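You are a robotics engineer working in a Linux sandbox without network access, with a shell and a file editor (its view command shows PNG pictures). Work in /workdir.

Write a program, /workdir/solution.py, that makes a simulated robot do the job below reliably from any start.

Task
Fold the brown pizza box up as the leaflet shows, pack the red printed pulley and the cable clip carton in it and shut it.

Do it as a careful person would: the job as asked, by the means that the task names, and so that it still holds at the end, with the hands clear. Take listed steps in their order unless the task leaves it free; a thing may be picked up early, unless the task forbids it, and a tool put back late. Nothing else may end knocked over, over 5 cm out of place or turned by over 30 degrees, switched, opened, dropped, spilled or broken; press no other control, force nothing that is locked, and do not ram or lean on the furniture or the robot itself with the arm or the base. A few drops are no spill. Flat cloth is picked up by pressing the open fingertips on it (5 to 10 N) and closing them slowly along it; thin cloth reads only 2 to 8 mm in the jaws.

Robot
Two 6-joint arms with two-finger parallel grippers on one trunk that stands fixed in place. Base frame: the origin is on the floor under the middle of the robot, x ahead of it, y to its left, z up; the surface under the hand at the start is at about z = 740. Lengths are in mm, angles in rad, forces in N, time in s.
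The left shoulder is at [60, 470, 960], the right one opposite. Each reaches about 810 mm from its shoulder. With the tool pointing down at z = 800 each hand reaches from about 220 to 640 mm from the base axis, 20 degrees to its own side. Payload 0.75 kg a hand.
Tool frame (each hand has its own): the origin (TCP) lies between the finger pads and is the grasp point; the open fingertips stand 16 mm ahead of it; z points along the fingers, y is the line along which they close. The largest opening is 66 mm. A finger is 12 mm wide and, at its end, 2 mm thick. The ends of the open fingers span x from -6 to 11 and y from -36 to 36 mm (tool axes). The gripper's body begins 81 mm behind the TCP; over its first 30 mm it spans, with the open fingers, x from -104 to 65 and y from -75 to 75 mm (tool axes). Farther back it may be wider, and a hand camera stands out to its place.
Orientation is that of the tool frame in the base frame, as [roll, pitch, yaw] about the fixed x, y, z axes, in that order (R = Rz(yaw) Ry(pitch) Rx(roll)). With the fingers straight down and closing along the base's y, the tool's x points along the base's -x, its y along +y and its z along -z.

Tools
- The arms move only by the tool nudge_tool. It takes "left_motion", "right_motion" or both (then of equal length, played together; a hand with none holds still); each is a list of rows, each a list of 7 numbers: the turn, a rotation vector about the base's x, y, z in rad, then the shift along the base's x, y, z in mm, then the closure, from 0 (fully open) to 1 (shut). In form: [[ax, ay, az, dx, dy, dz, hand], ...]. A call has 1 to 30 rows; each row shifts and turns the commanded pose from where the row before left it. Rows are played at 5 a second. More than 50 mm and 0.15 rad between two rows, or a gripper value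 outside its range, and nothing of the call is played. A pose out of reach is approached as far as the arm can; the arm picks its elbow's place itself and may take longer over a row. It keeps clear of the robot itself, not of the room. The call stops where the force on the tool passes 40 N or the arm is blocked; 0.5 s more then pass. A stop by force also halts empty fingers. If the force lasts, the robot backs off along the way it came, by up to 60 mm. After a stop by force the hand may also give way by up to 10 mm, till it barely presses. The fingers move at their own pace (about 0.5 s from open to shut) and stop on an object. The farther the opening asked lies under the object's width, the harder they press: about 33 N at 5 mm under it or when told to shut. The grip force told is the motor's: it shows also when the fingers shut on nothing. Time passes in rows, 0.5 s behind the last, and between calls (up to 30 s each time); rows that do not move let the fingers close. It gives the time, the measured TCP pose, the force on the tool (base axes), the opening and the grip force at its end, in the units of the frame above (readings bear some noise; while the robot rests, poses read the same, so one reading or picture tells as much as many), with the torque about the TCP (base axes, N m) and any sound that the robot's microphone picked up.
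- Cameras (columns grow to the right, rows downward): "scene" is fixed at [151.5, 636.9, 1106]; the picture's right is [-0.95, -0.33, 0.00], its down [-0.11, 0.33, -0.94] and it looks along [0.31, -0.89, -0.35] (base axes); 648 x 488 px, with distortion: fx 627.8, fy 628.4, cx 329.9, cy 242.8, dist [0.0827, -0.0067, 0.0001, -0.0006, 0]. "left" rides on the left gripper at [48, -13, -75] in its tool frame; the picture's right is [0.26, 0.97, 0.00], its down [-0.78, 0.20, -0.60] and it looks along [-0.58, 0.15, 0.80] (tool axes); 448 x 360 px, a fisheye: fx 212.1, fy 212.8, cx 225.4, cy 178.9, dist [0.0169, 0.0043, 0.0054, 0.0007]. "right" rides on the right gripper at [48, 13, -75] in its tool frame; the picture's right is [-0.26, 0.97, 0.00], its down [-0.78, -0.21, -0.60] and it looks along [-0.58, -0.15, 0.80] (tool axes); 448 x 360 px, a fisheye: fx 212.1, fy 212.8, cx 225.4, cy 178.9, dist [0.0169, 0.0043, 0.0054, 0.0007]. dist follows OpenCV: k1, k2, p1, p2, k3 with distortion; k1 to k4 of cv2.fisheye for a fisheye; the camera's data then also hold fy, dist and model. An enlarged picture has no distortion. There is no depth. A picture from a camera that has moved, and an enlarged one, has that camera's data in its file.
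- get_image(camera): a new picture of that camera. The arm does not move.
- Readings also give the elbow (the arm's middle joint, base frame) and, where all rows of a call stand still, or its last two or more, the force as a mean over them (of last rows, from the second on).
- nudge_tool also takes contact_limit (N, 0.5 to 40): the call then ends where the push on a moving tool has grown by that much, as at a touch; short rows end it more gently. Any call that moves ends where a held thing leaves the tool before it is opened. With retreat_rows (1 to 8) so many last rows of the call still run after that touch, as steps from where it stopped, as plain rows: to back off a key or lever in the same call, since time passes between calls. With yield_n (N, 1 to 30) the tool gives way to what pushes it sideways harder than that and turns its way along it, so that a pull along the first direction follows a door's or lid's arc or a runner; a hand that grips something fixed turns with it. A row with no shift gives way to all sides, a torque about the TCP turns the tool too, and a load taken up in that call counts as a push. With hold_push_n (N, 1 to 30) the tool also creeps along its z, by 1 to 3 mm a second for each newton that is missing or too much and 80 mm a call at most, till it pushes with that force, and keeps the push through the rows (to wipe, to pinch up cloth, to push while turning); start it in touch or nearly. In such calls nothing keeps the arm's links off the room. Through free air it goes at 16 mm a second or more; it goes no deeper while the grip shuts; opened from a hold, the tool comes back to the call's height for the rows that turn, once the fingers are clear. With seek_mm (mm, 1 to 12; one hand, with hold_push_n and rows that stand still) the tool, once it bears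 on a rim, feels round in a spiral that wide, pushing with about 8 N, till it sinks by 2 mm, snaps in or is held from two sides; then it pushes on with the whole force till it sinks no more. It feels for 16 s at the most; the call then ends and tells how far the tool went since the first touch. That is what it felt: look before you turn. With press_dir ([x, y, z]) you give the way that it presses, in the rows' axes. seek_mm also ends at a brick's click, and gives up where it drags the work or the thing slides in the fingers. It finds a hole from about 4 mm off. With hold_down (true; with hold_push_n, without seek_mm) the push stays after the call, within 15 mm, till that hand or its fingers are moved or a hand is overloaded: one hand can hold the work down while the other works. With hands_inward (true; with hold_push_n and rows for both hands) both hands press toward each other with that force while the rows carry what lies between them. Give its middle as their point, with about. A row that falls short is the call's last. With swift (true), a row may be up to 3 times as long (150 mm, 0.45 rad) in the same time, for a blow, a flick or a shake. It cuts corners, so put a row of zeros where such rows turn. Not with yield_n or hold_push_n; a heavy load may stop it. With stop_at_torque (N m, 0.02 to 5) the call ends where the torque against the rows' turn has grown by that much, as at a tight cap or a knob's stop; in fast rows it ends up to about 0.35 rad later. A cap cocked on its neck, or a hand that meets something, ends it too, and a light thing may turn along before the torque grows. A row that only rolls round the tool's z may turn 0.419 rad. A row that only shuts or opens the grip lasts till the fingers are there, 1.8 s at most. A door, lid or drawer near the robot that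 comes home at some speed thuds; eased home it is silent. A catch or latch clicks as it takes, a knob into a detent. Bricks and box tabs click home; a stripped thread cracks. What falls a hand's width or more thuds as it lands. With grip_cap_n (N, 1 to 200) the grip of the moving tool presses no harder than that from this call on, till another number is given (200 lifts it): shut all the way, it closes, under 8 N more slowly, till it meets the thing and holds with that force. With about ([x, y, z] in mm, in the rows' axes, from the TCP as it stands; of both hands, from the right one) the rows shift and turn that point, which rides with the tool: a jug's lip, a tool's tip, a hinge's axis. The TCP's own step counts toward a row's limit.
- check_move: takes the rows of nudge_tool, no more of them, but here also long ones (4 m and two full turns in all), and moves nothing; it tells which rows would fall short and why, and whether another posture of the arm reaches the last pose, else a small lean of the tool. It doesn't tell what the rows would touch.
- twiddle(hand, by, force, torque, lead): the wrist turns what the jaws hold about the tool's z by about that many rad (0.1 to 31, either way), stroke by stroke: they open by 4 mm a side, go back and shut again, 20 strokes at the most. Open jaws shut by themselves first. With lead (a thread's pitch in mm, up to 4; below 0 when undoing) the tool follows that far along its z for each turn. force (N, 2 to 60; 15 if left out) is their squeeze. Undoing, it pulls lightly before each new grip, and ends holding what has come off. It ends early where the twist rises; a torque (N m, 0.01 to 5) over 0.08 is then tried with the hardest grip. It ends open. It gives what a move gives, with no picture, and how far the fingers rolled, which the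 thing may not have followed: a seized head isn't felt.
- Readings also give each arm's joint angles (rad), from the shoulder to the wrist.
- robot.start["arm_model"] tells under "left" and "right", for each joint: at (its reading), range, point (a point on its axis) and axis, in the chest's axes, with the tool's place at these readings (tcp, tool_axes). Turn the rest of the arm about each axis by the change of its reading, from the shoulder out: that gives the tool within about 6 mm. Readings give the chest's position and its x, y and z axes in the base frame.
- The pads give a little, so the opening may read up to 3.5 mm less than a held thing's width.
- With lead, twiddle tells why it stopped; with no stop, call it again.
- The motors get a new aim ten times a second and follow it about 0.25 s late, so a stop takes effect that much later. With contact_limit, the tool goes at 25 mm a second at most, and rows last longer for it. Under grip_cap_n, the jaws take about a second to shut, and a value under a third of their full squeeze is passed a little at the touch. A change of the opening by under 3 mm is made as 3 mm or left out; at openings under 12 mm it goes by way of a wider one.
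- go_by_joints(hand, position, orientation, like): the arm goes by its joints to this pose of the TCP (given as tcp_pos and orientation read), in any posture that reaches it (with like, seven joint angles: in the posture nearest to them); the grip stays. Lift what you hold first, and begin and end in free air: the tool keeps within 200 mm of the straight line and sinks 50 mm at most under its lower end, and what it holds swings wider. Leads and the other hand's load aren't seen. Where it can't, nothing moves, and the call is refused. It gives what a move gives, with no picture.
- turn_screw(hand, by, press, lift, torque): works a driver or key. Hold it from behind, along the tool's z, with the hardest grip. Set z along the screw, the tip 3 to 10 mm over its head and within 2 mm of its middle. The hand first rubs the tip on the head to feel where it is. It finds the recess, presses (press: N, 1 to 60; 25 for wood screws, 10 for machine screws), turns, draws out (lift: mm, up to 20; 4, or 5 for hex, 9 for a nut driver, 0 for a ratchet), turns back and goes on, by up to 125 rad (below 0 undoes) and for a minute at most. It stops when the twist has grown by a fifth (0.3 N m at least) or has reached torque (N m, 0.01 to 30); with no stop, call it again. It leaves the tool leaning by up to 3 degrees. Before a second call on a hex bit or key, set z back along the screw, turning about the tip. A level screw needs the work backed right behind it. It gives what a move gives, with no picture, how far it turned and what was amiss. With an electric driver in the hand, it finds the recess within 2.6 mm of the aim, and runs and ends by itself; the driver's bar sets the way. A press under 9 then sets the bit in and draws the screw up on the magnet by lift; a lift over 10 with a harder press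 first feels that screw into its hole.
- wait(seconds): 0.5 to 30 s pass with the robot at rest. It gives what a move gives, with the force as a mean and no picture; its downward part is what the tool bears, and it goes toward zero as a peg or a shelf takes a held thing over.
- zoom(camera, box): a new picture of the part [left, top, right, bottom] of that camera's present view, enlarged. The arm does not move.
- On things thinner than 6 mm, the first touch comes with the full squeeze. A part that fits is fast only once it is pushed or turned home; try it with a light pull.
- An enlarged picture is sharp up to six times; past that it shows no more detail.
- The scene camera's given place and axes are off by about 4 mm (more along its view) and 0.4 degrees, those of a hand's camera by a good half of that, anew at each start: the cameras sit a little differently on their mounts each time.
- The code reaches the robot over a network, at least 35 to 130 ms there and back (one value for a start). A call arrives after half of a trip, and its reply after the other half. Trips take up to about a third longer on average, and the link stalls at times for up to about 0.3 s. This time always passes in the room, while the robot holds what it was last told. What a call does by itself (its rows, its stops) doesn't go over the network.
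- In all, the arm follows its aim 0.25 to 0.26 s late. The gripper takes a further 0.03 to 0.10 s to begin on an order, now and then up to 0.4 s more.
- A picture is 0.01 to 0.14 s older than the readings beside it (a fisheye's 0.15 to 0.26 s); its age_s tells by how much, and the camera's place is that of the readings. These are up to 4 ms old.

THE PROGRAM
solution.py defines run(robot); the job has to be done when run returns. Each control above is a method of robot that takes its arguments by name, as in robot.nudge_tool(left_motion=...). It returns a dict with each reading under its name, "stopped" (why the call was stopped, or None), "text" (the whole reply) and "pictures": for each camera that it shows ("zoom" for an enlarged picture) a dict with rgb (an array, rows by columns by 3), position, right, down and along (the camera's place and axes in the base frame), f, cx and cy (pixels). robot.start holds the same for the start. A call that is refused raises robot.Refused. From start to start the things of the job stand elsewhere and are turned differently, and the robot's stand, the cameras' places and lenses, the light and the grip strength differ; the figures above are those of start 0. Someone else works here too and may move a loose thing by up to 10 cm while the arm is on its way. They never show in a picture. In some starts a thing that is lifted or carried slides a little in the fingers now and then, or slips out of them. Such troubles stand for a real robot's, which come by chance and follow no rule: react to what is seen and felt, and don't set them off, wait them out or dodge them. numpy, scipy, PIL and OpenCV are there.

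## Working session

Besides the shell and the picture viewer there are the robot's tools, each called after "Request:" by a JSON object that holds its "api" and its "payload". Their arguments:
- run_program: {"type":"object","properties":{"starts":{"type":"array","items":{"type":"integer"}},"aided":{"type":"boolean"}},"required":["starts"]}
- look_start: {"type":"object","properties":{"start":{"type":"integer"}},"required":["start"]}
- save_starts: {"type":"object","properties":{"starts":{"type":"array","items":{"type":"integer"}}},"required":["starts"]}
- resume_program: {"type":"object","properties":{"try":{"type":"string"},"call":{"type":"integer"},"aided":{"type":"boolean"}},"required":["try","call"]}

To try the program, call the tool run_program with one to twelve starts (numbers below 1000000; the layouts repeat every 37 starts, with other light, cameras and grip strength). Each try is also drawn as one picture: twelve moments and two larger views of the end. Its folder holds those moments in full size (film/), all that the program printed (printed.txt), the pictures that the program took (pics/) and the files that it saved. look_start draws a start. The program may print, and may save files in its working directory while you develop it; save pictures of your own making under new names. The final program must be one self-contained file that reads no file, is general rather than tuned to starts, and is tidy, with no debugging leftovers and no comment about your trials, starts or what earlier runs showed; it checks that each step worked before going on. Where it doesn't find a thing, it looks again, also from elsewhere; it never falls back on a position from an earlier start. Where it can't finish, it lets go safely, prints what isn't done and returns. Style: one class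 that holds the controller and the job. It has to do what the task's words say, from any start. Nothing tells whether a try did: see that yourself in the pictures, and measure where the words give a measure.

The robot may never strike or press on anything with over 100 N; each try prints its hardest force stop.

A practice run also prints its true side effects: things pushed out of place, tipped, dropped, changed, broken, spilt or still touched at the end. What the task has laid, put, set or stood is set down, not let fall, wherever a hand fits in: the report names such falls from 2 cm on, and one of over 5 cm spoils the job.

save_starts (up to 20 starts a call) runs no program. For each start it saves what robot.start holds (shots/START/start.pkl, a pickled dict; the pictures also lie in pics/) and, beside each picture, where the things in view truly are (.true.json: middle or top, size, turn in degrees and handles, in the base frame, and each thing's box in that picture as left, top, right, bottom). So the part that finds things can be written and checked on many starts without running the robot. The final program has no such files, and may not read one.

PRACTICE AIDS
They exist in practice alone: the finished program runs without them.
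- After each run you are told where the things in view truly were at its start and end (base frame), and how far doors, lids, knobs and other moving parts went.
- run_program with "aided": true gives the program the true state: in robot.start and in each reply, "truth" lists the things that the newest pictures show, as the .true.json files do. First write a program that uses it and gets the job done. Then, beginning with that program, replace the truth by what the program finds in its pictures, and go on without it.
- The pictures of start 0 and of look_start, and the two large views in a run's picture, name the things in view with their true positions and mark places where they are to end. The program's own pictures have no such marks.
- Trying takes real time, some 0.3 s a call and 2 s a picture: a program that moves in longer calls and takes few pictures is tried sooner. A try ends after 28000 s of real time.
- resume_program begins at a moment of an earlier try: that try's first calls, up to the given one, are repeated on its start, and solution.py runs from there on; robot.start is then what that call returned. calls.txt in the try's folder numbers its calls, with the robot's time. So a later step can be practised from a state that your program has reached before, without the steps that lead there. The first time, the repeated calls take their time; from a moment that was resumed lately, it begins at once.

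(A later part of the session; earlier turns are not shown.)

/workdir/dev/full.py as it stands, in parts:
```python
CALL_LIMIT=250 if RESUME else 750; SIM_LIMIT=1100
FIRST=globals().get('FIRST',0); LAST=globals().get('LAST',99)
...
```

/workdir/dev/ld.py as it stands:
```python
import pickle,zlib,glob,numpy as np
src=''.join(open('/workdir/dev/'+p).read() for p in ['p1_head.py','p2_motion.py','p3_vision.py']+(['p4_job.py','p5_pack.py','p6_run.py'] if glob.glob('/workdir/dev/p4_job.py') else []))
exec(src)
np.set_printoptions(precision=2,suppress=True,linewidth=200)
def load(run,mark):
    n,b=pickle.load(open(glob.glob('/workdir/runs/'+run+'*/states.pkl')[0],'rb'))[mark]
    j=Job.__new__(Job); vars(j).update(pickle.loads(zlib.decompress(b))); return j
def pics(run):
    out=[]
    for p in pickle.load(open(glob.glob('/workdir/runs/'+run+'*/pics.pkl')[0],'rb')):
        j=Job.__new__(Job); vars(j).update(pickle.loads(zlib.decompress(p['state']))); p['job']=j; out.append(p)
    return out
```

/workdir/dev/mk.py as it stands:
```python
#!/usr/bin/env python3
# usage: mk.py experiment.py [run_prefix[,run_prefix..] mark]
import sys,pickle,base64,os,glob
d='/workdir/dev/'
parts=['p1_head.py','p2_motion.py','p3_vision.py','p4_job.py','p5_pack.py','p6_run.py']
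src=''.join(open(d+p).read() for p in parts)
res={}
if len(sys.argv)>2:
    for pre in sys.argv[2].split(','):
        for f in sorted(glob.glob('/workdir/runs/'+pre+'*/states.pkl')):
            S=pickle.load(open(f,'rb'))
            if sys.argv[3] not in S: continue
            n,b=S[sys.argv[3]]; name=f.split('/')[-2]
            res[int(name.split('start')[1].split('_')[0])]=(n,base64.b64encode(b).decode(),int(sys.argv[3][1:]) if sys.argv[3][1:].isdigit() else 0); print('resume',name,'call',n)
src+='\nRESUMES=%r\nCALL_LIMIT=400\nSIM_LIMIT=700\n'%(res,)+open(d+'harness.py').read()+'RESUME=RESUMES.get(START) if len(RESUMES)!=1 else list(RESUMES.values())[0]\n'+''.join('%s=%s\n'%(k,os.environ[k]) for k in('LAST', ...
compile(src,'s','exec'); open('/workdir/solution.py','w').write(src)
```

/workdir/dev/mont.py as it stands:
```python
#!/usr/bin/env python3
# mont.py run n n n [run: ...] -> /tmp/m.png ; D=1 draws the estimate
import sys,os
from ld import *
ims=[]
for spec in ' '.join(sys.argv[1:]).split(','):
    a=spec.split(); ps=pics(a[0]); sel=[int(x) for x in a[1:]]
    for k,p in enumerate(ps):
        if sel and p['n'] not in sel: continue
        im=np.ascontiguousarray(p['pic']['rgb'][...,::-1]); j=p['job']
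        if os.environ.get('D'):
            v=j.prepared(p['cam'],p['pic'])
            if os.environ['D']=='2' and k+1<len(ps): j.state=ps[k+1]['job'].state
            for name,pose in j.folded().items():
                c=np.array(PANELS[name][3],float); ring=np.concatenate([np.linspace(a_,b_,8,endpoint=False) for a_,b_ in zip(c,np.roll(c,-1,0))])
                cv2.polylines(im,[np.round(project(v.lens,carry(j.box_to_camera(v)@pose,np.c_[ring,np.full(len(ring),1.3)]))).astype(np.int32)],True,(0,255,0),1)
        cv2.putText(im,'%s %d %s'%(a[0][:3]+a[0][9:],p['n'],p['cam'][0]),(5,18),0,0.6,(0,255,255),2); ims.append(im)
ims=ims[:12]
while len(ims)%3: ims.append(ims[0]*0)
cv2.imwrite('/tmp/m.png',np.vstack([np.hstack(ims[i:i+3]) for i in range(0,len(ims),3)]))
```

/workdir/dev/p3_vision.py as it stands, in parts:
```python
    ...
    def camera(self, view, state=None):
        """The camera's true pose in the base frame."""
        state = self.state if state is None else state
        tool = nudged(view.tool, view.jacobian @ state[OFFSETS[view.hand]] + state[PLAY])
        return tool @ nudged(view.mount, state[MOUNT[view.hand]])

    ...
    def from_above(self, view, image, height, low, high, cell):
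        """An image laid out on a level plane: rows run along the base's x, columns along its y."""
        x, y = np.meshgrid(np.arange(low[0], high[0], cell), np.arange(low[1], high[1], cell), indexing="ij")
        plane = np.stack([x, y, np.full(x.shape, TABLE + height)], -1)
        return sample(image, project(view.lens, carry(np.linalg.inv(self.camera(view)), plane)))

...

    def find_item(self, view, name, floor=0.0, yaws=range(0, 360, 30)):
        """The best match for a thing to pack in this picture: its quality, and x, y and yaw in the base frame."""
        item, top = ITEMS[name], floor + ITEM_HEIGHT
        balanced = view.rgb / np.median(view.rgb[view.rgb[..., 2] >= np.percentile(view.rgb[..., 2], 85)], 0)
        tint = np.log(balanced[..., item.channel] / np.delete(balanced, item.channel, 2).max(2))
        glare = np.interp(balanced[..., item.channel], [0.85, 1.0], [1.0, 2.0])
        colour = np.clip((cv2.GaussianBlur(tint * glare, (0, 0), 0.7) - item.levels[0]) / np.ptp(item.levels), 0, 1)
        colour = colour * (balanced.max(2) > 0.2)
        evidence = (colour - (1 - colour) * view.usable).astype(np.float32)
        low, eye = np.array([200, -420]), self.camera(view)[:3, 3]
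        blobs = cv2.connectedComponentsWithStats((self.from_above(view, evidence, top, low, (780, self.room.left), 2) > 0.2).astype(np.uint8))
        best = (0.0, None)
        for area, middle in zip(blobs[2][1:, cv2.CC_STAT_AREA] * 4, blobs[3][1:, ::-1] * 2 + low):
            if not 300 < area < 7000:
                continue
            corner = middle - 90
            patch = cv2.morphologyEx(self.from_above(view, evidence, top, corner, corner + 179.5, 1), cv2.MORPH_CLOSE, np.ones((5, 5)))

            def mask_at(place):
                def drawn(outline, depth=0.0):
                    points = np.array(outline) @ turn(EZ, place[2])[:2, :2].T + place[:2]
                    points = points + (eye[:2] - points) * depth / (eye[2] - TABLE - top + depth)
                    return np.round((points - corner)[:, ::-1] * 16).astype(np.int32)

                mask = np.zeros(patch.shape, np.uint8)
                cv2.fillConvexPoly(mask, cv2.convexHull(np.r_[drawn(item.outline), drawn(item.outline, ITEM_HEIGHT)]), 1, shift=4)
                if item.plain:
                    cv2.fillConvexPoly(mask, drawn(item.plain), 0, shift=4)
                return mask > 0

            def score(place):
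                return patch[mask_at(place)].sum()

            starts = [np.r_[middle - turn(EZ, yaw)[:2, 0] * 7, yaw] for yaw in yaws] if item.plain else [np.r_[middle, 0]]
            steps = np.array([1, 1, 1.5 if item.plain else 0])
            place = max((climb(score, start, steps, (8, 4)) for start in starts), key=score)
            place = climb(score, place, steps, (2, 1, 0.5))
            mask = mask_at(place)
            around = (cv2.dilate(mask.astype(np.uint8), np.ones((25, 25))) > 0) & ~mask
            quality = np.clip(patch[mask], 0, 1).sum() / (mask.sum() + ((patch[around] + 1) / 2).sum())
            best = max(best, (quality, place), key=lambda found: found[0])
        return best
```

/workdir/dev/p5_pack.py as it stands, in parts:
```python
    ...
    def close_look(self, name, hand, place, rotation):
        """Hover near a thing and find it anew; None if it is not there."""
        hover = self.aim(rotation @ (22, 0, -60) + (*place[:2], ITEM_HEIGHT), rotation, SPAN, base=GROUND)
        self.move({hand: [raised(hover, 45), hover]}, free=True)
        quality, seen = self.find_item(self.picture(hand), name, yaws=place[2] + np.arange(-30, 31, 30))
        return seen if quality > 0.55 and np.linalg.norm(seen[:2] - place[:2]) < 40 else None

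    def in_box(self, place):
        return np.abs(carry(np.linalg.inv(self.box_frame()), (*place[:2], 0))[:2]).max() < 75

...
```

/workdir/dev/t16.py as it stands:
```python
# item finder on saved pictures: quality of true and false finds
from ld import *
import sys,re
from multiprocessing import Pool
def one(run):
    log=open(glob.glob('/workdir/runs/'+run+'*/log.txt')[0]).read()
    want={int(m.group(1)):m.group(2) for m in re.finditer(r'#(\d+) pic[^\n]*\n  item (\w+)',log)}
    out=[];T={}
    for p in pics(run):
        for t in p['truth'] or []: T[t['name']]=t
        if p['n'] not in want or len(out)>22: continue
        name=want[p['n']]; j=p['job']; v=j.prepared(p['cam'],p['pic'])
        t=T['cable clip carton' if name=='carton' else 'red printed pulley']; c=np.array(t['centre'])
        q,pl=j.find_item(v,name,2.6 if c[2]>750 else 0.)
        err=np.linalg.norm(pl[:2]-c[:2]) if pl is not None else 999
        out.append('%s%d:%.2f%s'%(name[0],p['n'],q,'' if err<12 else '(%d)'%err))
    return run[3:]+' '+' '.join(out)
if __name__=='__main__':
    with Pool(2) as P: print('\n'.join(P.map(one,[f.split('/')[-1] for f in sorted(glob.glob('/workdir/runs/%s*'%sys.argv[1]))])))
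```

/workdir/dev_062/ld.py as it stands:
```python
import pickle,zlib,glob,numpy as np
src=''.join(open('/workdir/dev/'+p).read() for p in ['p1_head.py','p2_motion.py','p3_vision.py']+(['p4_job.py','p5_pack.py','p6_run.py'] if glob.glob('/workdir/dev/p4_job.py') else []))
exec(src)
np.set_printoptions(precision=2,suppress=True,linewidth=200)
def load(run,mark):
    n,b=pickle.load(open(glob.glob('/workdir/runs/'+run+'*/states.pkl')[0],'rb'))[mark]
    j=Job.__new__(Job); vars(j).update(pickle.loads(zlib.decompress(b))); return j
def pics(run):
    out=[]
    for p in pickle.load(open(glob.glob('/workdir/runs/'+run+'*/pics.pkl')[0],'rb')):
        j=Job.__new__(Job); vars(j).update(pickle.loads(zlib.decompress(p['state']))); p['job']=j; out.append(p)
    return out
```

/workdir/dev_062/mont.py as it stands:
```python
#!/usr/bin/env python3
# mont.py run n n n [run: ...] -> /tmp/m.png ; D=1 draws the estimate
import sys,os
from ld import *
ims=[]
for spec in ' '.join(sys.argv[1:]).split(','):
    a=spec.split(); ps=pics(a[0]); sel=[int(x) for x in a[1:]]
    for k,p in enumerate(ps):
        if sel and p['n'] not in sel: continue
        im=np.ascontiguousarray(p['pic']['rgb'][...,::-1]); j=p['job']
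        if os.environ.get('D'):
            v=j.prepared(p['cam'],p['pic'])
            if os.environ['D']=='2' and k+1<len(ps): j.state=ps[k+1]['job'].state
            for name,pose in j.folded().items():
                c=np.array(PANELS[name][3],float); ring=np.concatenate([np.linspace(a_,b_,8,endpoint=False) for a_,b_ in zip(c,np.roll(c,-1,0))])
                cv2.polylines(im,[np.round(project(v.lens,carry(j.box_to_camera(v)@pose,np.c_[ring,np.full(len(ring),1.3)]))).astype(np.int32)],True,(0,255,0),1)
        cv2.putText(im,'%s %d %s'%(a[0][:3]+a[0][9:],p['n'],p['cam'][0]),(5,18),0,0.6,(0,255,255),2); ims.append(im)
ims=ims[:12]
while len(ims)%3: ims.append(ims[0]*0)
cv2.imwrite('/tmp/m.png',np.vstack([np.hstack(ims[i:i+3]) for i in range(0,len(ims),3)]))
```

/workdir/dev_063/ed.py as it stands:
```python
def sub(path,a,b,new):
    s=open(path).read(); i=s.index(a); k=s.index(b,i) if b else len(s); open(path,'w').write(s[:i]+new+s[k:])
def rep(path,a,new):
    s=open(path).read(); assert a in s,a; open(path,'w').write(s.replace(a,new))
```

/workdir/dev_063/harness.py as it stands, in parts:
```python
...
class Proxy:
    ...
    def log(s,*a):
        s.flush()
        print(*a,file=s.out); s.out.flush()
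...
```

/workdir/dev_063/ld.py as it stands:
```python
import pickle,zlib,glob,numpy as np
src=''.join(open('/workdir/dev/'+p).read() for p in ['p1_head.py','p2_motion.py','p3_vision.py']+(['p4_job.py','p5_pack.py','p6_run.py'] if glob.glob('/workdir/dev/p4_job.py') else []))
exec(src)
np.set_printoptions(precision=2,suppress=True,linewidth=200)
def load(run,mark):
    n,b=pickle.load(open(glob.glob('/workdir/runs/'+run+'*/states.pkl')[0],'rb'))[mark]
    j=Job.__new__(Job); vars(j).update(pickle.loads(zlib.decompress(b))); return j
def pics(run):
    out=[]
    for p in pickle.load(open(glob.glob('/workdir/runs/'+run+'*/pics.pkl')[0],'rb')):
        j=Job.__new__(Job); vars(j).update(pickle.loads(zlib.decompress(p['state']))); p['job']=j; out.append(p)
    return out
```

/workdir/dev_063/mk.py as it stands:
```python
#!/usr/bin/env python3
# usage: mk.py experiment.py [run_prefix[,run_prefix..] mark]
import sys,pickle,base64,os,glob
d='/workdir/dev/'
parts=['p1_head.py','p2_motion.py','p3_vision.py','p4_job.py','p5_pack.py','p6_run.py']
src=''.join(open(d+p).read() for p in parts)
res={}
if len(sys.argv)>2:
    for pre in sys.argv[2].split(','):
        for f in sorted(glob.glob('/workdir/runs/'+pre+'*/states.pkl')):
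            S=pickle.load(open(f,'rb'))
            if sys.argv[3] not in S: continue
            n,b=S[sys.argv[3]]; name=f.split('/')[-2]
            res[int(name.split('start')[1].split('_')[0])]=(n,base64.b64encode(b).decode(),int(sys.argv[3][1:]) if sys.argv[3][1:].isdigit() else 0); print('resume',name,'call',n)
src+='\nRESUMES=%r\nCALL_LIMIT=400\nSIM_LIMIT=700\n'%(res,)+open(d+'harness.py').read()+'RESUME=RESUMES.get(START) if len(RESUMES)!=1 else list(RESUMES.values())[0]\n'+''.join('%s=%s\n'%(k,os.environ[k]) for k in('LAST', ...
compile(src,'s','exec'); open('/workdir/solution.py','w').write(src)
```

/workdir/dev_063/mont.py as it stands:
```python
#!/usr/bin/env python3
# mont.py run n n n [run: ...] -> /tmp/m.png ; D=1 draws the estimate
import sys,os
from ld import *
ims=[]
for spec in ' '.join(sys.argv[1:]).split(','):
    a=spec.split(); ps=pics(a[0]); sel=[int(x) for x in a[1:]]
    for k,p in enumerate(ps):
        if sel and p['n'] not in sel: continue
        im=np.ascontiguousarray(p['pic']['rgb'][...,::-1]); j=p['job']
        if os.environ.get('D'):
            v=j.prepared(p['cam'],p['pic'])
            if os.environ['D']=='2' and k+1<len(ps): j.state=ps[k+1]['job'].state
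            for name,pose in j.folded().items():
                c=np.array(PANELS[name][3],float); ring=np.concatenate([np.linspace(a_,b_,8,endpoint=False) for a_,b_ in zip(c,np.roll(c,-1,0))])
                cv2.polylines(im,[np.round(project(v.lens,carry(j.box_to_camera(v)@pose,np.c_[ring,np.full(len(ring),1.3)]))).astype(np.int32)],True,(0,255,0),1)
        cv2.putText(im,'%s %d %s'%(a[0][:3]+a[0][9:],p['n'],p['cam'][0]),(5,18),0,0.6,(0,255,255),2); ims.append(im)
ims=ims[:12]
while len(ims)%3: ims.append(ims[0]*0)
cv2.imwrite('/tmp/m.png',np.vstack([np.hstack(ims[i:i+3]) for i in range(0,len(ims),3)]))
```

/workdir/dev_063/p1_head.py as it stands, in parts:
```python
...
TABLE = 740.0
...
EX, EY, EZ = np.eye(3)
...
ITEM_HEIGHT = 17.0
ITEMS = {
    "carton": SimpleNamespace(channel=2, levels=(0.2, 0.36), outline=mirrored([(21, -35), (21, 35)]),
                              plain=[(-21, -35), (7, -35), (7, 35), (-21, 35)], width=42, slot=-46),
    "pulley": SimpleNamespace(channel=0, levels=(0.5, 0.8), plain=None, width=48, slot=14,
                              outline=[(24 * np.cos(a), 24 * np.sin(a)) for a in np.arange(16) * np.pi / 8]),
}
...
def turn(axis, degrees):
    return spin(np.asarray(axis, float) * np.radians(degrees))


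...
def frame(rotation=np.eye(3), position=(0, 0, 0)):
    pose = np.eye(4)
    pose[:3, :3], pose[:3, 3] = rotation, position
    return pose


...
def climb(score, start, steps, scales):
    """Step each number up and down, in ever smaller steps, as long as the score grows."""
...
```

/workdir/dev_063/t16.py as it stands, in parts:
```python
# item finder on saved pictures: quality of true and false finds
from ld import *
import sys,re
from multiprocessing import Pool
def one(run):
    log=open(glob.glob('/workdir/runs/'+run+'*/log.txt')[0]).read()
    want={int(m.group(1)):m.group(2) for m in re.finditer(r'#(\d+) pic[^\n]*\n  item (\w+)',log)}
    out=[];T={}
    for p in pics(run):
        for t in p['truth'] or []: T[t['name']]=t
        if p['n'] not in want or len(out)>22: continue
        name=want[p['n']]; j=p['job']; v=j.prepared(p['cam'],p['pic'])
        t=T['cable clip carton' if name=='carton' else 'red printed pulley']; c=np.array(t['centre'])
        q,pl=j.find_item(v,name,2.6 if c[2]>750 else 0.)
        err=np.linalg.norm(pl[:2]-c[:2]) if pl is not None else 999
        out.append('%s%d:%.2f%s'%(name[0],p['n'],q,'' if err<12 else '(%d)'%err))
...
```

```bash
cd /workdir/dev; python3 - <<'E'
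from ed import *
P='p3_vision.py'
sub(P,'    def find_item(',None,'''    def find_item(self, view, name, floor=0.0, yaws=range(0, 360, 30)):
        """The best match for a thing to pack in this picture: its quality, and x, y and yaw in the base frame."""
        item, top = ITEMS[name], floor + ITEM_HEIGHT
        balanced = view.rgb / np.median(view.rgb[view.rgb[..., 2] >= np.percentile(view.rgb[..., 2], 85)], 0)
        tint = np.log(balanced[..., item.channel] / np.delete(balanced, item.channel, 2).max(2))
        glare = np.interp(balanced[..., item.channel], [0.85, 1.0], [1.0, 2.0])
        colour = np.clip((cv2.GaussianBlur(tint * glare, (0, 0), 0.7) - item.levels[0]) / np.ptp(item.levels), 0, 1)
        colour = colour * (balanced.max(2) > 0.2)
        evidence = (colour - (1 - colour) * view.usable).astype(np.float32)
        brown = (np.log(balanced[..., 0] / balanced[..., 2]) > 0.22) * view.usable
        low, eye = np.array([200, -420]), self.camera(view)[:3, 3]
        blobs = cv2.connectedComponentsWithStats((self.from_above(view, evidence, top, low, (780, self.room.left), 2) > 0.2).astype(np.uint8))
        best = (0.0, None)
        for area, middle in zip(blobs[2][1:, cv2.CC_STAT_AREA] * 4, blobs[3][1:, ::-1] * 2 + low):
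            if not 300 < area < 7000:
                continue
            corner = middle - 90
            patch, card = (self.from_above(view, image, top, corner, corner + 179.5, 1) for image in (evidence, brown))
            patch = cv2.morphologyEx(patch, cv2.MORPH_CLOSE, np.ones((5, 5)))

            def masks_at(place):
                """Where the thing would show its colour, and where it would be white."""
                def drawn(outline, depth=0.0):
                    points = np.array(outline) @ turn(EZ, place[2])[:2, :2].T + place[:2]
                    points = points + (eye[:2] - points) * depth / (eye[2] - TABLE - top + depth)
                    return np.round((points - corner)[:, ::-1] * 16).astype(np.int32)

                mask = np.zeros(patch.shape, np.uint8)
                cv2.fillConvexPoly(mask, cv2.convexHull(np.r_[drawn(item.outline), drawn(item.outline, ITEM_HEIGHT)]), 1, shift=4)
                if item.plain:
                    cv2.fillConvexPoly(mask, drawn(item.plain), 2, shift=4)
                return mask == 1, mask == 2

            def score(place):
                coloured, white = masks_at(place)
                return patch[coloured].sum() - 0.3 * card[white].sum()

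            starts = [np.r_[middle - turn(EZ, yaw)[:2, 0] * 7, yaw] for yaw in yaws] if item.plain else [np.r_[middle, 0]]
            steps = np.array([1, 1, 1.5 if item.plain else 0])
            place = max((climb(score, start, steps, (8, 4)) for start in starts), key=score)
            place = climb(score, place, steps, (2, 1, 0.5))
            mask = masks_at(place)[0]
            around = (cv2.dilate(mask.astype(np.uint8), np.ones((25, 25))) > 0) & ~mask
            quality = np.clip(patch[mask], 0, 1).sum() / (mask.sum() + ((patch[around] + 1) / 2).sum())
            best = max(best, (quality, place), key=lambda found: found[0])
        return best
''')
E
python3 t16.py 063 | sed 's/ p[0-9].*//'; python3 t16.py 073; python3 t16.py 062_start1[249]| sed 's/ p[0-9].*//'; cd ../dev_063;  sed -i 's#/workdir/dev/#/workdir/dev_063/#g' ld.py; python3 t16.py 063_start39;  python3 t16.py 063_start17
```

```text
_start11 c316:0.73 c319:0.80 c322:0.71 c329:0.87 c332:0.86 c341:0.87
_start12 c324:0.77 c327:0.88 c330:0.86 c337:0.87 c340:0.87 c349:0.81
_start15 c330:0.78 c333:0.77 c336:0.83 c343:0.85 c346:0.86 c355:0.69
_start17 c330:0.69 c333:0.65 c336:0.69 c361:0.75 c364:0.56 c367:0.73 c377:0.76(25) c380:0.87 c389:0.77
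_start37 c326:0.82 c329:0.85 c332:0.83 c339:0.86 c342:0.86 c351:0.88
_start38 c323:0.70 c326:0.85 c329:0.80 c336:0.88 c339:0.87 c348:0.74
_start39 c319:0.88 c322:0.76 c325:0.88 c332:0.86 c335:0.80(29) c344:0.74
_start40 c317:0.87(12) c320:0.59 c323:0.89 c330:0.88 c333:0.89 c342:0.80
_start41 c356:0.86 c359:0.66 c362:0.76 c370:0.88 c373:0.88 c382:0.86
_start42 
_start43 c317:0.65 c320:0.86 c323:0.84 c331:0.87 c334:0.87 c343:0.84
_start44 c320:0.84 c323:0.84 c326:0.20 c329:0.86 c332:0.81 c335:0.90 c351:0.86 c354:0.82 c357:0.88 c373:0.85 c376:0.81 c379:0.84(13) c395:0.85 c398:0.81 c401:0.79(18)
_start42 c313:0.86(18) c316:0.64 c319:0.73 c326:0.83 c329:0.85 c347:0.00(999) c350:0.00(999) c353:0.61 c357:0.45 c361:0.00(999) c365:0.00(999) c369:0.00(999) c373:0.00(999) c377:0.73(16) c381:0.08(25) c385:0.48 c388:0.00(999) c391:0.00(999) c394:0.61 c398:0.36 c402:0.00(999) c406:0.00(999) c410:0.00(999)
_start12 c310:0.76(14) c312:0.89 c314:0.85 c320:0.84 c322:0.85 c330:0.81
_start14 c281:0.73 c283:0.72 c285:0.80 c291:0.88 c293:0.87 c301:0.61
_start19 c313:0.67 c315:0.61 c317:0.75 c324:0.87 c326:0.85 c334:0.59
_start39 c319:0.87 c322:0.73 c325:0.89 c332:0.88 c335:0.81(29) c344:0.60(32) p348:0.73(14) p351:0.75 p354:0.89 p363:0.90 p366:0.92 p375:0.69
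_start17 c330:0.83 c333:0.59 c336:0.71 c361:0.74 c364:0.30 c367:0.75 c377:0.87 c380:0.87 c389:0.87 p393:0.83 p396:0.75 p399:0.90 p406:0.92 p409:0.92 p418:0.90
```

```bash
cd /workdir/dev; python3 mont.py "073_start42 377 381 385"; grep -E "^#38[2-6]|^#37[89]" ../runs/073_start42/log.txt | cut -c1-100
```

```text
#378 601s L tip[-186.7  165.3  159. ] lag[ 0.9 -0.2 -0.9] F[-2.2 -3.   0.8] w66 box[334 10 741] -90 
#379 602s R tip[203.5  20.5 195.9] lag[-0.4  0.5  5.9] F[-3.   3.5 -0.9] w66 box[334 10 741] -90 nS=
#382 605s R tip[192.2 170.3 156.5] lag[-0.2  0.8 -3.5] F[ 2.  -3.8 -0.1] w66 box[334 10 741] -90 nS=
#383 607s R tip[ 88.4 -61.   75.1] lag[ 2.6 -3.6  0.7] F[ 0.8 -0.3  2.1] w66 box[334 10 741] -90 nS=
#384 608s box[334 10 741] -90 nS=89.8 fS=88.8 nBE=95.2 fBE=94.4 FW=89.5 WT=81.8 IW=97.3 BW=43.6 LID=
#385 pic right box[334 10 741] -90 nS=89.8 fS=88.8 nBE=95.2 fBE=94.4 FW=89.5 WT=81.8 IW=97.3 BW=43.6
#386 609s L tip[-184.5  168.6  159.9] lag[ 3.   2.9 -0.1] F[-0.3  0.3  0.4] w66 box[334 10 741] -90 
```

View /tmp/m.png

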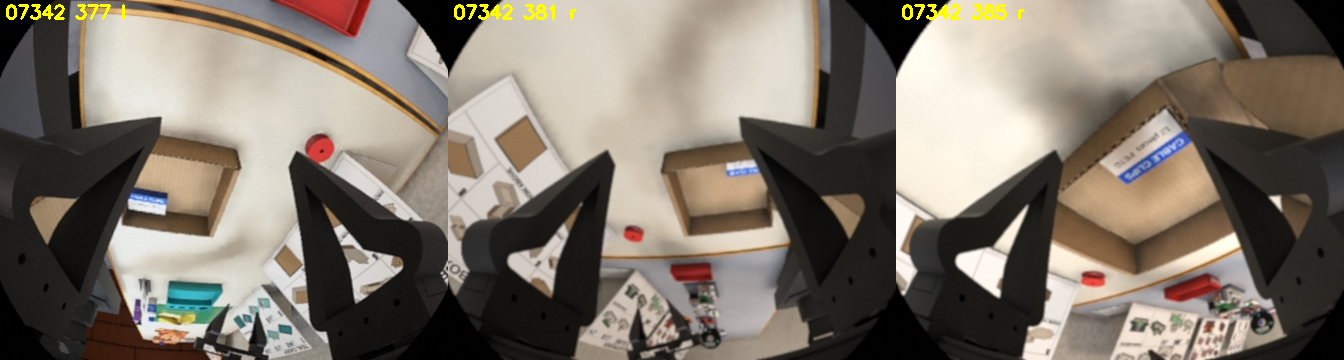

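```bash
cd /workdir/dev; python3 - <<'E'
from ed import *
rep('p5_pack.py','''        return seen if quality > 0.55 and np.linalg''','''        least = 0.3 if self.in_box(place) else 0.55
        return seen if quality > least and np.linalg''')
rep('full.py','CALL_LIMIT=250','CALL_LIMIT=220')
E
DROP=1 ./mk.py full.py 063_start42 s11
```

```text
resume 063_start42 call 300
```

Request:
{"api": "resume_program", "payload": {"try": "063_start42", "call": 300, "aided": true}}

```text
start 42: the program ran to its end; ended at 786 s after 220 calls; force stops 0; side effects: order box back is still touched; order box lid is still touched; order box flap is still touched; picture: runs/074_start42/film.png
truly, at the start (base frame, mm): brown pizza box middle [385.0, 95.0, 741.0], turned 174.0 degrees; red printed pulley middle [557.0, 130.0, 748.0], turned -78.0 degrees; brown pizza box inside top [385.0, 93.0, 743.0], turned 174.0 degrees; cable clip carton middle [542.0, -111.0, 748.0], turned 17.0 degrees; bed cleaner bottle middle [300.0, -640.0, 789.0], turned -90.0 degrees; purple bed glue middle [237.0, -685.0, 787.0], turned -90.0 degrees; red oil bottle middle [237.0, -750.0, 784.0], turned -90.0 degrees; orange dusting brush middle [237.0, -815.0, 782.0], turned -90.0 degrees; teal caddy middle [445.0, -541.0, 757.0], turned -90.0 degrees; white carrying handle middle [275.0, -495.0, 790.0], turned 0.0 degrees; brown pizza box front wall middle [397.0, 205.0, 741.0], turned to -0.0 degrees (shut 90.0, open 0.0); brown pizza box wall top middle [400.0, 233.0, 741.0], turned to -0.0 degrees (shut 90.0, open 0.0); brown pizza box right front ear middle [292.0, 218.0, 741.0], turned to -0.0 degrees (shut 90.0, open 0.0); brown pizza box inner wall middle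 [403.0, 260.0, 741.0], turned to 0.0 degrees (shut 90.0, open 0.0); grey handle holder middle [275.0, -495.0, 750.0], turned -90.0 degrees; brown pizza box right side middle [280.0, 106.0, 741.0], turned to 0.0 degrees (shut 90.0, open 0.0)
truly, at the end (base frame, mm): brown pizza box middle [371.0, 68.0, 741.0], turned -180.0 degrees; red printed pulley middle [371.0, 82.0, 751.0], turned 10.0 degrees; brown pizza box lid flap middle [371.0, 136.0, 805.0], turned to 117.7 degrees (shut 90.0, open 0.0); brown pizza box wall top middle [371.0, 152.0, 791.0], turned to 82.6 degrees (shut 90.0, open 0.0); brown pizza box back wall middle [371.0, -18.0, 766.0], turned to 90.6 degrees (shut 90.0, open 0.0); brown pizza box inner wall middle [371.0, 148.0, 767.0], turned to 96.5 degrees (shut 90.0, open 0.0); brown pizza box front wall middle [371.0, 155.0, 766.0], turned to 89.5 degrees (shut 90.0, open 0.0); brown pizza box lid middle [371.0, 62.0, 808.0], turned to 77.4 degrees (shut 90.0, open 0.0); brown pizza box right lid wing middle [298.0, 69.0, 790.0], turned to 102.3 degrees (shut 90.0, open 0.0); brown pizza box left side middle [453.0, 68.0, 766.0], turned to 89.1 degrees (shut 90.0, open 0.0); brown pizza box right side middle [290.0, 68.0, 766.0], turned to 89.6 degrees (shut 90.0, open 0.0); red scrap tray middle [455.0, 345.0, 754.0], turned -90.0 degrees; leaflet middle [712.0, -70.0, 873.0], turned -88.0 degrees; black thumb nut middle [440.0, 488.0, 804.0], turned -90.0 degrees; big white gear middle [440.0, 550.0, 808.0], turned -90.0 degrees; green bearing cover middle [440.0, 550.0, 791.0], turned -90.0 degrees
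truly, parts that move: brown pizza box front wall turns from 90 (shut) to 0 (open) degrees: -0 at the start, -0 to 90 on the way, 89.5 at the end; brown pizza box wall top turns from 90 (shut) to 0 (open) degrees: -0 at the start, -0 to 82.9 on the way, 82.6 at the end; brown pizza box right front ear turns from 90 (shut) to 0 (open) degrees: -0 at the start, -0 to 89.6 on the way, 89.6 at the end; brown pizza box inner wall turns from 90 (shut) to 0 (open) degrees: 0 at the start, 0 to 98.9 on the way, 96.5 at the end; brown pizza box right side turns from 90 (shut) to 0 (open) degrees: 0 at the start, 0 to 89.8 on the way, 89.6 at the end; brown pizza box lid flap turns from 90 (shut) to 0 (open) degrees: 55.6 at the start, 55.6 to 121.2 on the way, 117.7 at the end; brown pizza box left side turns from 90 (shut) to 0 (open) degrees: 88.8 at the start, 88.8 to 89.2 on the way, 89.1 at the end; brown pizza box left back ear turns from 90 (shut) to 0 (open) degrees: 95.2 at the start, 90.4 to 95.2 on the way, 92.6 at the end
pack carton: dropped on purpose
pack pulley: dropped on purpose
EXC Watchdog('limit')
```

```bash
cd /workdir; grep -E "^==|item|Error|!!|judged" runs/074_start42/log.txt | cut -c1-120 | tail -n +9 | head -50
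```

```text
  judged 0 cover 0.40
  item carton 0.0 None ([293.0, -41.0, 751.0], 9.0, 0)
  item carton 0.0 None ([293.0, -41.0, 751.0], 9.0, 0)
  item carton 0.5 [296.8 -51.5  97.5] ([293.0, -41.0, 751.0], 9.0, 0)
  item carton 0.47 [296.1 -40.9  98.2] ([293.0, -41.0, 751.0], 9.0, 0)
  item carton 0.0 None ([293.0, -41.0, 751.0], 9.0, 0)
  item carton 0.0 None ([293.0, -41.0, 751.0], 9.0, 0)
  item carton 0.0 None ([293.0, -41.0, 751.0], 9.0, 0)
  item carton 0.0 None ([293.0, -41.0, 751.0], 9.0, 0)
  item carton 0.68 [296.7 -59.1  99. ] ([293.0, -41.0, 751.0], 9.0, 0)
  item carton 0.11 [279.7 -42.1  90. ] ([293.0, -41.0, 751.0], 9.0, 0)
  item carton 0.47 [298.6 -41.2  99. ] ([293.0, -41.0, 751.0], 9.0, 0)
  item carton 0.66 [343.4   5.9  97.5] ([339.0, 7.0, 751.0], 8.0, 0)
  item carton 0.64 [343.5   5.9  97.5] ([339.0, 7.0, 751.0], 8.0, 0)
  item carton 0.55 [297.2   5.9  90. ] ([294.0, 7.0, 751.0], 0.0, 0)
== mark s12 call 405
== step 12 pack the pulley
  item pulley 0.91 [565.3 122.9   0. ] ([557.0, 130.0, 748.0], -78.0, 0)
  item pulley 0.68 [568.6 134.6   0. ] ([557.0, 130.0, 748.0], -78.0, 0)
  item pulley 0.92 [563. 127.   0.] ([557.0, 130.0, 748.0], -78.0, 0)
  item pulley 0.91 [518.5 139.9   0. ] ([513.0, 143.0, 748.0], -79.0, 0)
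  item pulley 0.92 [518.7 140.1   0. ] ([513.0, 143.0, 748.0], -79.0, 0)
!! TROUBLE pack pulley: dropped on purpose
  judged 0 cover 0.47
  item pulley 0.0 None ([382.0, 0.0, 751.0], -81.0, 0)
  item pulley 0.0 None ([382.0, 0.0, 751.0], -81.0, 0)
  item pulley 0.79 [392.3  -5.8   0. ] ([382.0, 0.0, 751.0], -81.0, 0)
  item pulley 0.94 [390.   -2.7   0. ] ([382.0, 0.0, 751.0], -81.0, 0)
  item pulley 0.72 [389.5  -2.    0. ] ([382.0, 0.0, 751.0], -81.0, 0)
  item pulley 0.94 [363.1   1.3   0. ] ([358.0, 4.0, 751.0], -79.0, 0)
  item pulley 0.95 [363.    1.5   0. ] ([358.0, 4.0, 751.0], -79.0, 0)
  item pulley 0.92 [354.5  -1.1   0. ] ([350.0, 1.0, 751.0], -79.0, 0)
== mark s13 call 486
== step 13 shut the lid
!! TROUBLE EXC Watchdog('limit')
```

```bash
cd /workdir/dev; python3 dry.py | tail -7; ./mk.py full.py
```

```text
(439, 204, -7) calls 327 time 524
(337, -21, -7) calls 327 time 521
(424, -28, 40) calls 327 time 527
(387, 10, 13) calls 327 time 526
    pack/draw left limit 0.01 [ 0.67  1.21  0.7  -0.    0.52  0.  ]
    pack/draw right limit 0.02 [ 0.69  1.2   0.72 -0.    0.51  0.  ]
(387, 10, 13) calls 327 time 518
```

Request:
{"api": "run_program", "payload": {"starts": [45,46,47,48,49,50,51,52,53,54,55,56], "aided": true}}

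```text
start 45: the program ran to its end; ended at 640 s after 403 calls; force stops 0; side effects: none; picture: runs/075_start45/film.png
truly, at the start (base frame, mm): brown pizza box middle [337.0, -21.0, 741.0], turned 173.0 degrees; red printed pulley middle [575.0, 106.0, 748.0], turned -80.0 degrees; brown pizza box inside top [336.0, -23.0, 743.0], turned 173.0 degrees; cable clip carton middle [531.0, -121.0, 748.0], turned 119.0 degrees; brown pizza box inner wall middle [356.0, 145.0, 741.0], turned to 0.0 degrees (shut 90.0, open 0.0); brown pizza box wall top middle [353.0, 117.0, 741.0], turned to -0.0 degrees (shut 90.0, open 0.0); brown pizza box front wall middle [349.0, 90.0, 741.0], turned to -0.0 degrees (shut 90.0, open 0.0); brown pizza box left front ear middle [455.0, 79.0, 741.0], turned to -0.0 degrees (shut 90.0, open 0.0); brown pizza box right front ear middle [244.0, 103.0, 741.0], turned to -0.0 degrees (shut 90.0, open 0.0); purple bed glue middle [237.0, -685.0, 787.0], turned -90.0 degrees; brown pizza box left side middle [442.0, -33.0, 741.0], turned to 0.0 degrees (shut 90.0, open 0.0); bed cleaner bottle middle [300.0, -640.0, 789.0], turned -90.0 degrees; red scrap tray middle [455.0, 345.0, 754.0], turned -90.0 degrees; red oil bottle middle [237.0, -750.0, 784.0], turned -90.0 degrees; orange dusting brush middle [237.0, -815.0, 782.0], turned -90.0 degrees; brown pizza box right side middle [231.0, -9.0, 741.0], turned to 0.0 degrees (shut 90.0, open 0.0)
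truly, at the end (base frame, mm): brown pizza box wall top middle [378.0, 161.0, 791.0], turned to 85.8 degrees (shut 90.0, open 0.0); brown pizza box back wall middle [381.0, -10.0, 766.0], turned to 87.8 degrees (shut 90.0, open 0.0); brown pizza box lid flap middle [378.0, 153.0, 772.0], turned to 87.9 degrees (shut 90.0, open 0.0); brown pizza box front wall middle [378.0, 165.0, 766.0], turned to 89.4 degrees (shut 90.0, open 0.0); brown pizza box inner wall middle [378.0, 157.0, 767.0], turned to 93.4 degrees (shut 90.0, open 0.0); brown pizza box lid middle [380.0, 71.0, 791.0], turned to 91.8 degrees (shut 90.0, open 0.0); red scrap tray middle [455.0, 345.0, 754.0], turned -90.0 degrees; brown pizza box right lid wing middle [306.0, 73.0, 772.0], turned to 101.4 degrees (shut 90.0, open 0.0); brown pizza box left side middle [461.0, 79.0, 766.0], turned to 89.2 degrees (shut 90.0, open 0.0); brown pizza box right side middle [298.0, 76.0, 766.0], turned to 89.2 degrees (shut 90.0, open 0.0); black thumb nut middle [440.0, 488.0, 804.0], turned -90.0 degrees; big white gear middle [440.0, 550.0, 808.0], turned -90.0 degrees; green bearing cover middle [440.0, 550.0, 791.0], turned -90.0 degrees; white carrying handle middle [275.0, -495.0, 790.0], turned 0.0 degrees; new drive shaft middle [440.0, 550.0, 790.0], turned -90.0 degrees; grey handle holder middle [275.0, -495.0, 750.0], turned -90.0 degrees
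truly, parts that move: brown pizza box inner wall turns from 90 (shut) to 0 (open) degrees: 0 at the start, 0 to 99.9 on the way, 93.4 at the end; brown pizza box wall top turns from 90 (shut) to 0 (open) degrees: -0 at the start, -0 to 97.6 on the way, 85.8 at the end; brown pizza box front wall turns from 90 (shut) to 0 (open) degrees: -0 at the start, -0 to 90.5 on the way, 89.4 at the end; brown pizza box left front ear turns from 90 (shut) to 0 (open) degrees: -0 at the start, -3.2 to 139.4 on the way, 89.6 at the end; brown pizza box right front ear turns from 90 (shut) to 0 (open) degrees: -0 at the start, -10.4 to 138.9 on the way, 89.6 at the end; brown pizza box left side turns from 90 (shut) to 0 (open) degrees: 0 at the start, 0 to 136.1 on the way, 89.2 at the end; brown pizza box right side turns from 90 (shut) to 0 (open) degrees: 0 at the start, 0 to 139.5 on the way, 89.2 at the end; brown pizza box left back ear turns from 90 (shut) to 0 (open) degrees: 0 at the start, -3.2 to 165.1 on the way, 92.9 at the end

start 46: the program ran to its end; ended at 711 s after 435 calls; force stops 0; side effects: none; picture: runs/075_start46/film.png
truly, at the start (base frame, mm): brown pizza box middle [393.0, 12.0, 741.0], turned 178.0 degrees; red printed pulley middle [570.0, -10.0, 748.0], turned 12.0 degrees; brown pizza box inside top [393.0, 10.0, 743.0], turned 178.0 degrees; cable clip carton middle [612.0, -105.0, 748.0], turned 76.0 degrees; brown pizza box right front ear middle [291.0, 128.0, 741.0], turned to -0.0 degrees (shut 90.0, open 0.0); brown pizza box front wall middle [397.0, 123.0, 741.0], turned to -0.0 degrees (shut 90.0, open 0.0); brown pizza box wall top middle [397.0, 151.0, 741.0], turned to -0.0 degrees (shut 90.0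, open 0.0); bed cleaner bottle middle [300.0, -690.0, 789.0], turned -90.0 degrees; brown pizza box inner wall middle [398.0, 179.0, 741.0], turned to 0.0 degrees (shut 90.0, open 0.0); purple bed glue middle [237.0, -735.0, 787.0], turned -90.0 degrees; brown pizza box right side middle [287.0, 16.0, 741.0], turned to 0.0 degrees (shut 90.0, open 0.0); red oil bottle middle [237.0, -800.0, 784.0], turned -90.0 degrees; brown pizza box left front ear middle [503.0, 121.0, 741.0], turned to -0.0 degrees (shut 90.0, open 0.0); orange dusting brush middle [237.0, -865.0, 782.0], turned -90.0 degrees; red scrap tray middle [455.0, 295.0, 754.0], turned -90.0 degrees; white carrying handle middle [275.0, -545.0, 790.0], turned 0.0 degrees
truly, at the end (base frame, mm): brown pizza box inside top [374.0, 66.0, 743.0], turned -179.0 degrees; brown pizza box wall top middle [372.0, 152.0, 791.0], turned to 81.7 degrees (shut 90.0, open 0.0); brown pizza box back wall middle [376.0, -19.0, 766.0], turned to 87.6 degrees (shut 90.0, open 0.0); brown pizza box front wall middle [372.0, 155.0, 766.0], turned to 89.5 degrees (shut 90.0, open 0.0); brown pizza box lid flap middle [372.0, 143.0, 771.0], turned to 87.4 degrees (shut 90.0, open 0.0); brown pizza box inner wall middle [372.0, 148.0, 767.0], turned to 97.3 degrees (shut 90.0, open 0.0); red scrap tray middle [455.0, 295.0, 754.0], turned -90.0 degrees; brown pizza box lid middle [374.0, 61.0, 791.0], turned to 92.3 degrees (shut 90.0, open 0.0); black thumb nut middle [440.0, 438.0, 804.0], turned -90.0 degrees; brown pizza box left side middle [456.0, 70.0, 766.0], turned to 89.3 degrees (shut 90.0, open 0.0); brown pizza box right lid wing middle [301.0, 63.0, 772.0], turned to 102.4 degrees (shut 90.0, open 0.0);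 brown pizza box right side middle [292.0, 67.0, 766.0], turned to 89.3 degrees (shut 90.0, open 0.0); big white gear middle [440.0, 500.0, 808.0], turned -90.0 degrees; green bearing cover middle [440.0, 500.0, 791.0], turned -90.0 degrees; leaflet middle [768.0, -217.0, 873.0], turned -91.0 degrees; white carrying handle middle [275.0, -545.0, 790.0], turned 0.0 degrees
truly, parts that move: brown pizza box right front ear turns from 90 (shut) to 0 (open) degrees: -0 at the start, -14 to 135.6 on the way, 89.6 at the end; brown pizza box front wall turns from 90 (shut) to 0 (open) degrees: -0 at the start, -2 to 90.5 on the way, 89.5 at the end; brown pizza box wall top turns from 90 (shut) to 0 (open) degrees: -0 at the start, -0.1 to 97.7 on the way, 81.7 at the end; brown pizza box inner wall turns from 90 (shut) to 0 (open) degrees: 0 at the start, 0 to 100.4 on the way, 97.3 at the end; brown pizza box right side turns from 90 (shut) to 0 (open) degrees: 0 at the start, 0 to 141.3 on the way, 89.3 at the end; brown pizza box left front ear turns from 90 (shut) to 0 (open) degrees: -0 at the start, -4.3 to 139.3 on the way, 89.6 at the end; brown pizza box back wall turns from 90 (shut) to 0 (open) degrees: -0 at the start, -0.5 to 90.7 on the way, 87.6 at the end; brown pizza box lid turns from 90 (shut) to 0 (open) degrees: 0 at the start, -1.2 to 92.3 on the way, 92.3 at the end
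fold_front : the front wall does not stand

start 47: the program ran to its end; ended at 656 s after 399 calls; force stops 0; side effects: none; picture: runs/075_start47/film.png
truly, at the start (base frame, mm): brown pizza box middle [323.0, -103.0, 741.0], turned 148.0 degrees; red printed pulley middle [548.0, 37.0, 748.0], turned 163.0 degrees; brown pizza box inside top [322.0, -105.0, 743.0], turned 148.0 degrees; cable clip carton middle [538.0, -215.0, 748.0], turned -80.0 degrees; brown pizza box right front ear middle [292.0, 48.0, 741.0], turned to -0.0 degrees (shut 90.0, open 0.0); brown pizza box inner wall middle [411.0, 38.0, 741.0], turned to -0.0 degrees (shut 90.0, open 0.0); brown pizza box wall top middle [396.0, 15.0, 741.0], turned to -0.0 degrees (shut 90.0, open 0.0); brown pizza box front wall middle [381.0, -9.0, 741.0], turned to -0.0 degrees (shut 90.0, open 0.0); brown pizza box right side middle [233.0, -47.0, 741.0], turned to 0.0 degrees (shut 90.0, open 0.0); brown pizza box left front ear middle [472.0, -64.0, 741.0], turned to -0.0 degrees (shut 90.0, open 0.0); brown pizza box left back ear middle [354.0, -253.0, 741.0], turned to 0.0 degrees (shut 90.0, open 0.0); red scrap tray middle [455.0, 295.0, 754.0], turned -90.0 degrees; brown pizza box left lid wing middle [288.0, -341.0, 741.0], turned to 0.0 degrees (shut 90.0, open 0.0); brown pizza box back wall middle [264.0, -198.0, 741.0], turned to -0.0 degrees (shut 90.0, open 0.0); brown pizza box left side middle [413.0, -159.0, 741.0], turned to -0.0 degrees (shut 90.0, open 0.0); brown pizza box lid middle [208.0, -288.0, 741.0], turned to -0.0 degrees (shut 90.0, open 0.0)
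truly, at the end (base frame, mm): brown pizza box middle [376.0, 71.0, 741.0], turned 179.0 degrees; brown pizza box wall top middle [378.0, 154.0, 791.0], turned to 81.8 degrees (shut 90.0, open 0.0); brown pizza box back wall middle [373.0, -17.0, 766.0], turned to 87.7 degrees (shut 90.0, open 0.0); brown pizza box lid flap middle [378.0, 146.0, 772.0], turned to 88.0 degrees (shut 90.0, open 0.0); brown pizza box front wall middle [378.0, 157.0, 766.0], turned to 89.5 degrees (shut 90.0, open 0.0); brown pizza box inner wall middle [378.0, 150.0, 767.0], turned to 97.2 degrees (shut 90.0, open 0.0); red scrap tray middle [455.0, 295.0, 754.0], turned -90.0 degrees; brown pizza box lid middle [375.0, 64.0, 791.0], turned to 91.6 degrees (shut 90.0, open 0.0); black thumb nut middle [440.0, 438.0, 804.0], turned -90.0 degrees; brown pizza box right lid wing middle [303.0, 69.0, 773.0], turned to 102.3 degrees (shut 90.0, open 0.0); brown pizza box left side middle [457.0, 68.0, 766.0], turned to 89.1 degrees (shut 90.0, open 0.0); brown pizza box right side middle [294.0, 73.0, 766.0], turned to 89.1 degrees (shut 90.0, open 0.0); big white gear middle [440.0, 500.0, 808.0], turned -90.0 degrees; green bearing cover middle [440.0, 500.0, 791.0], turned -90.0 degrees; white carrying handle middle [275.0, -545.0, 790.0], turned 0.0 degrees; leaflet middle [759.0, -114.0, 873.0], turned -84.0 degrees
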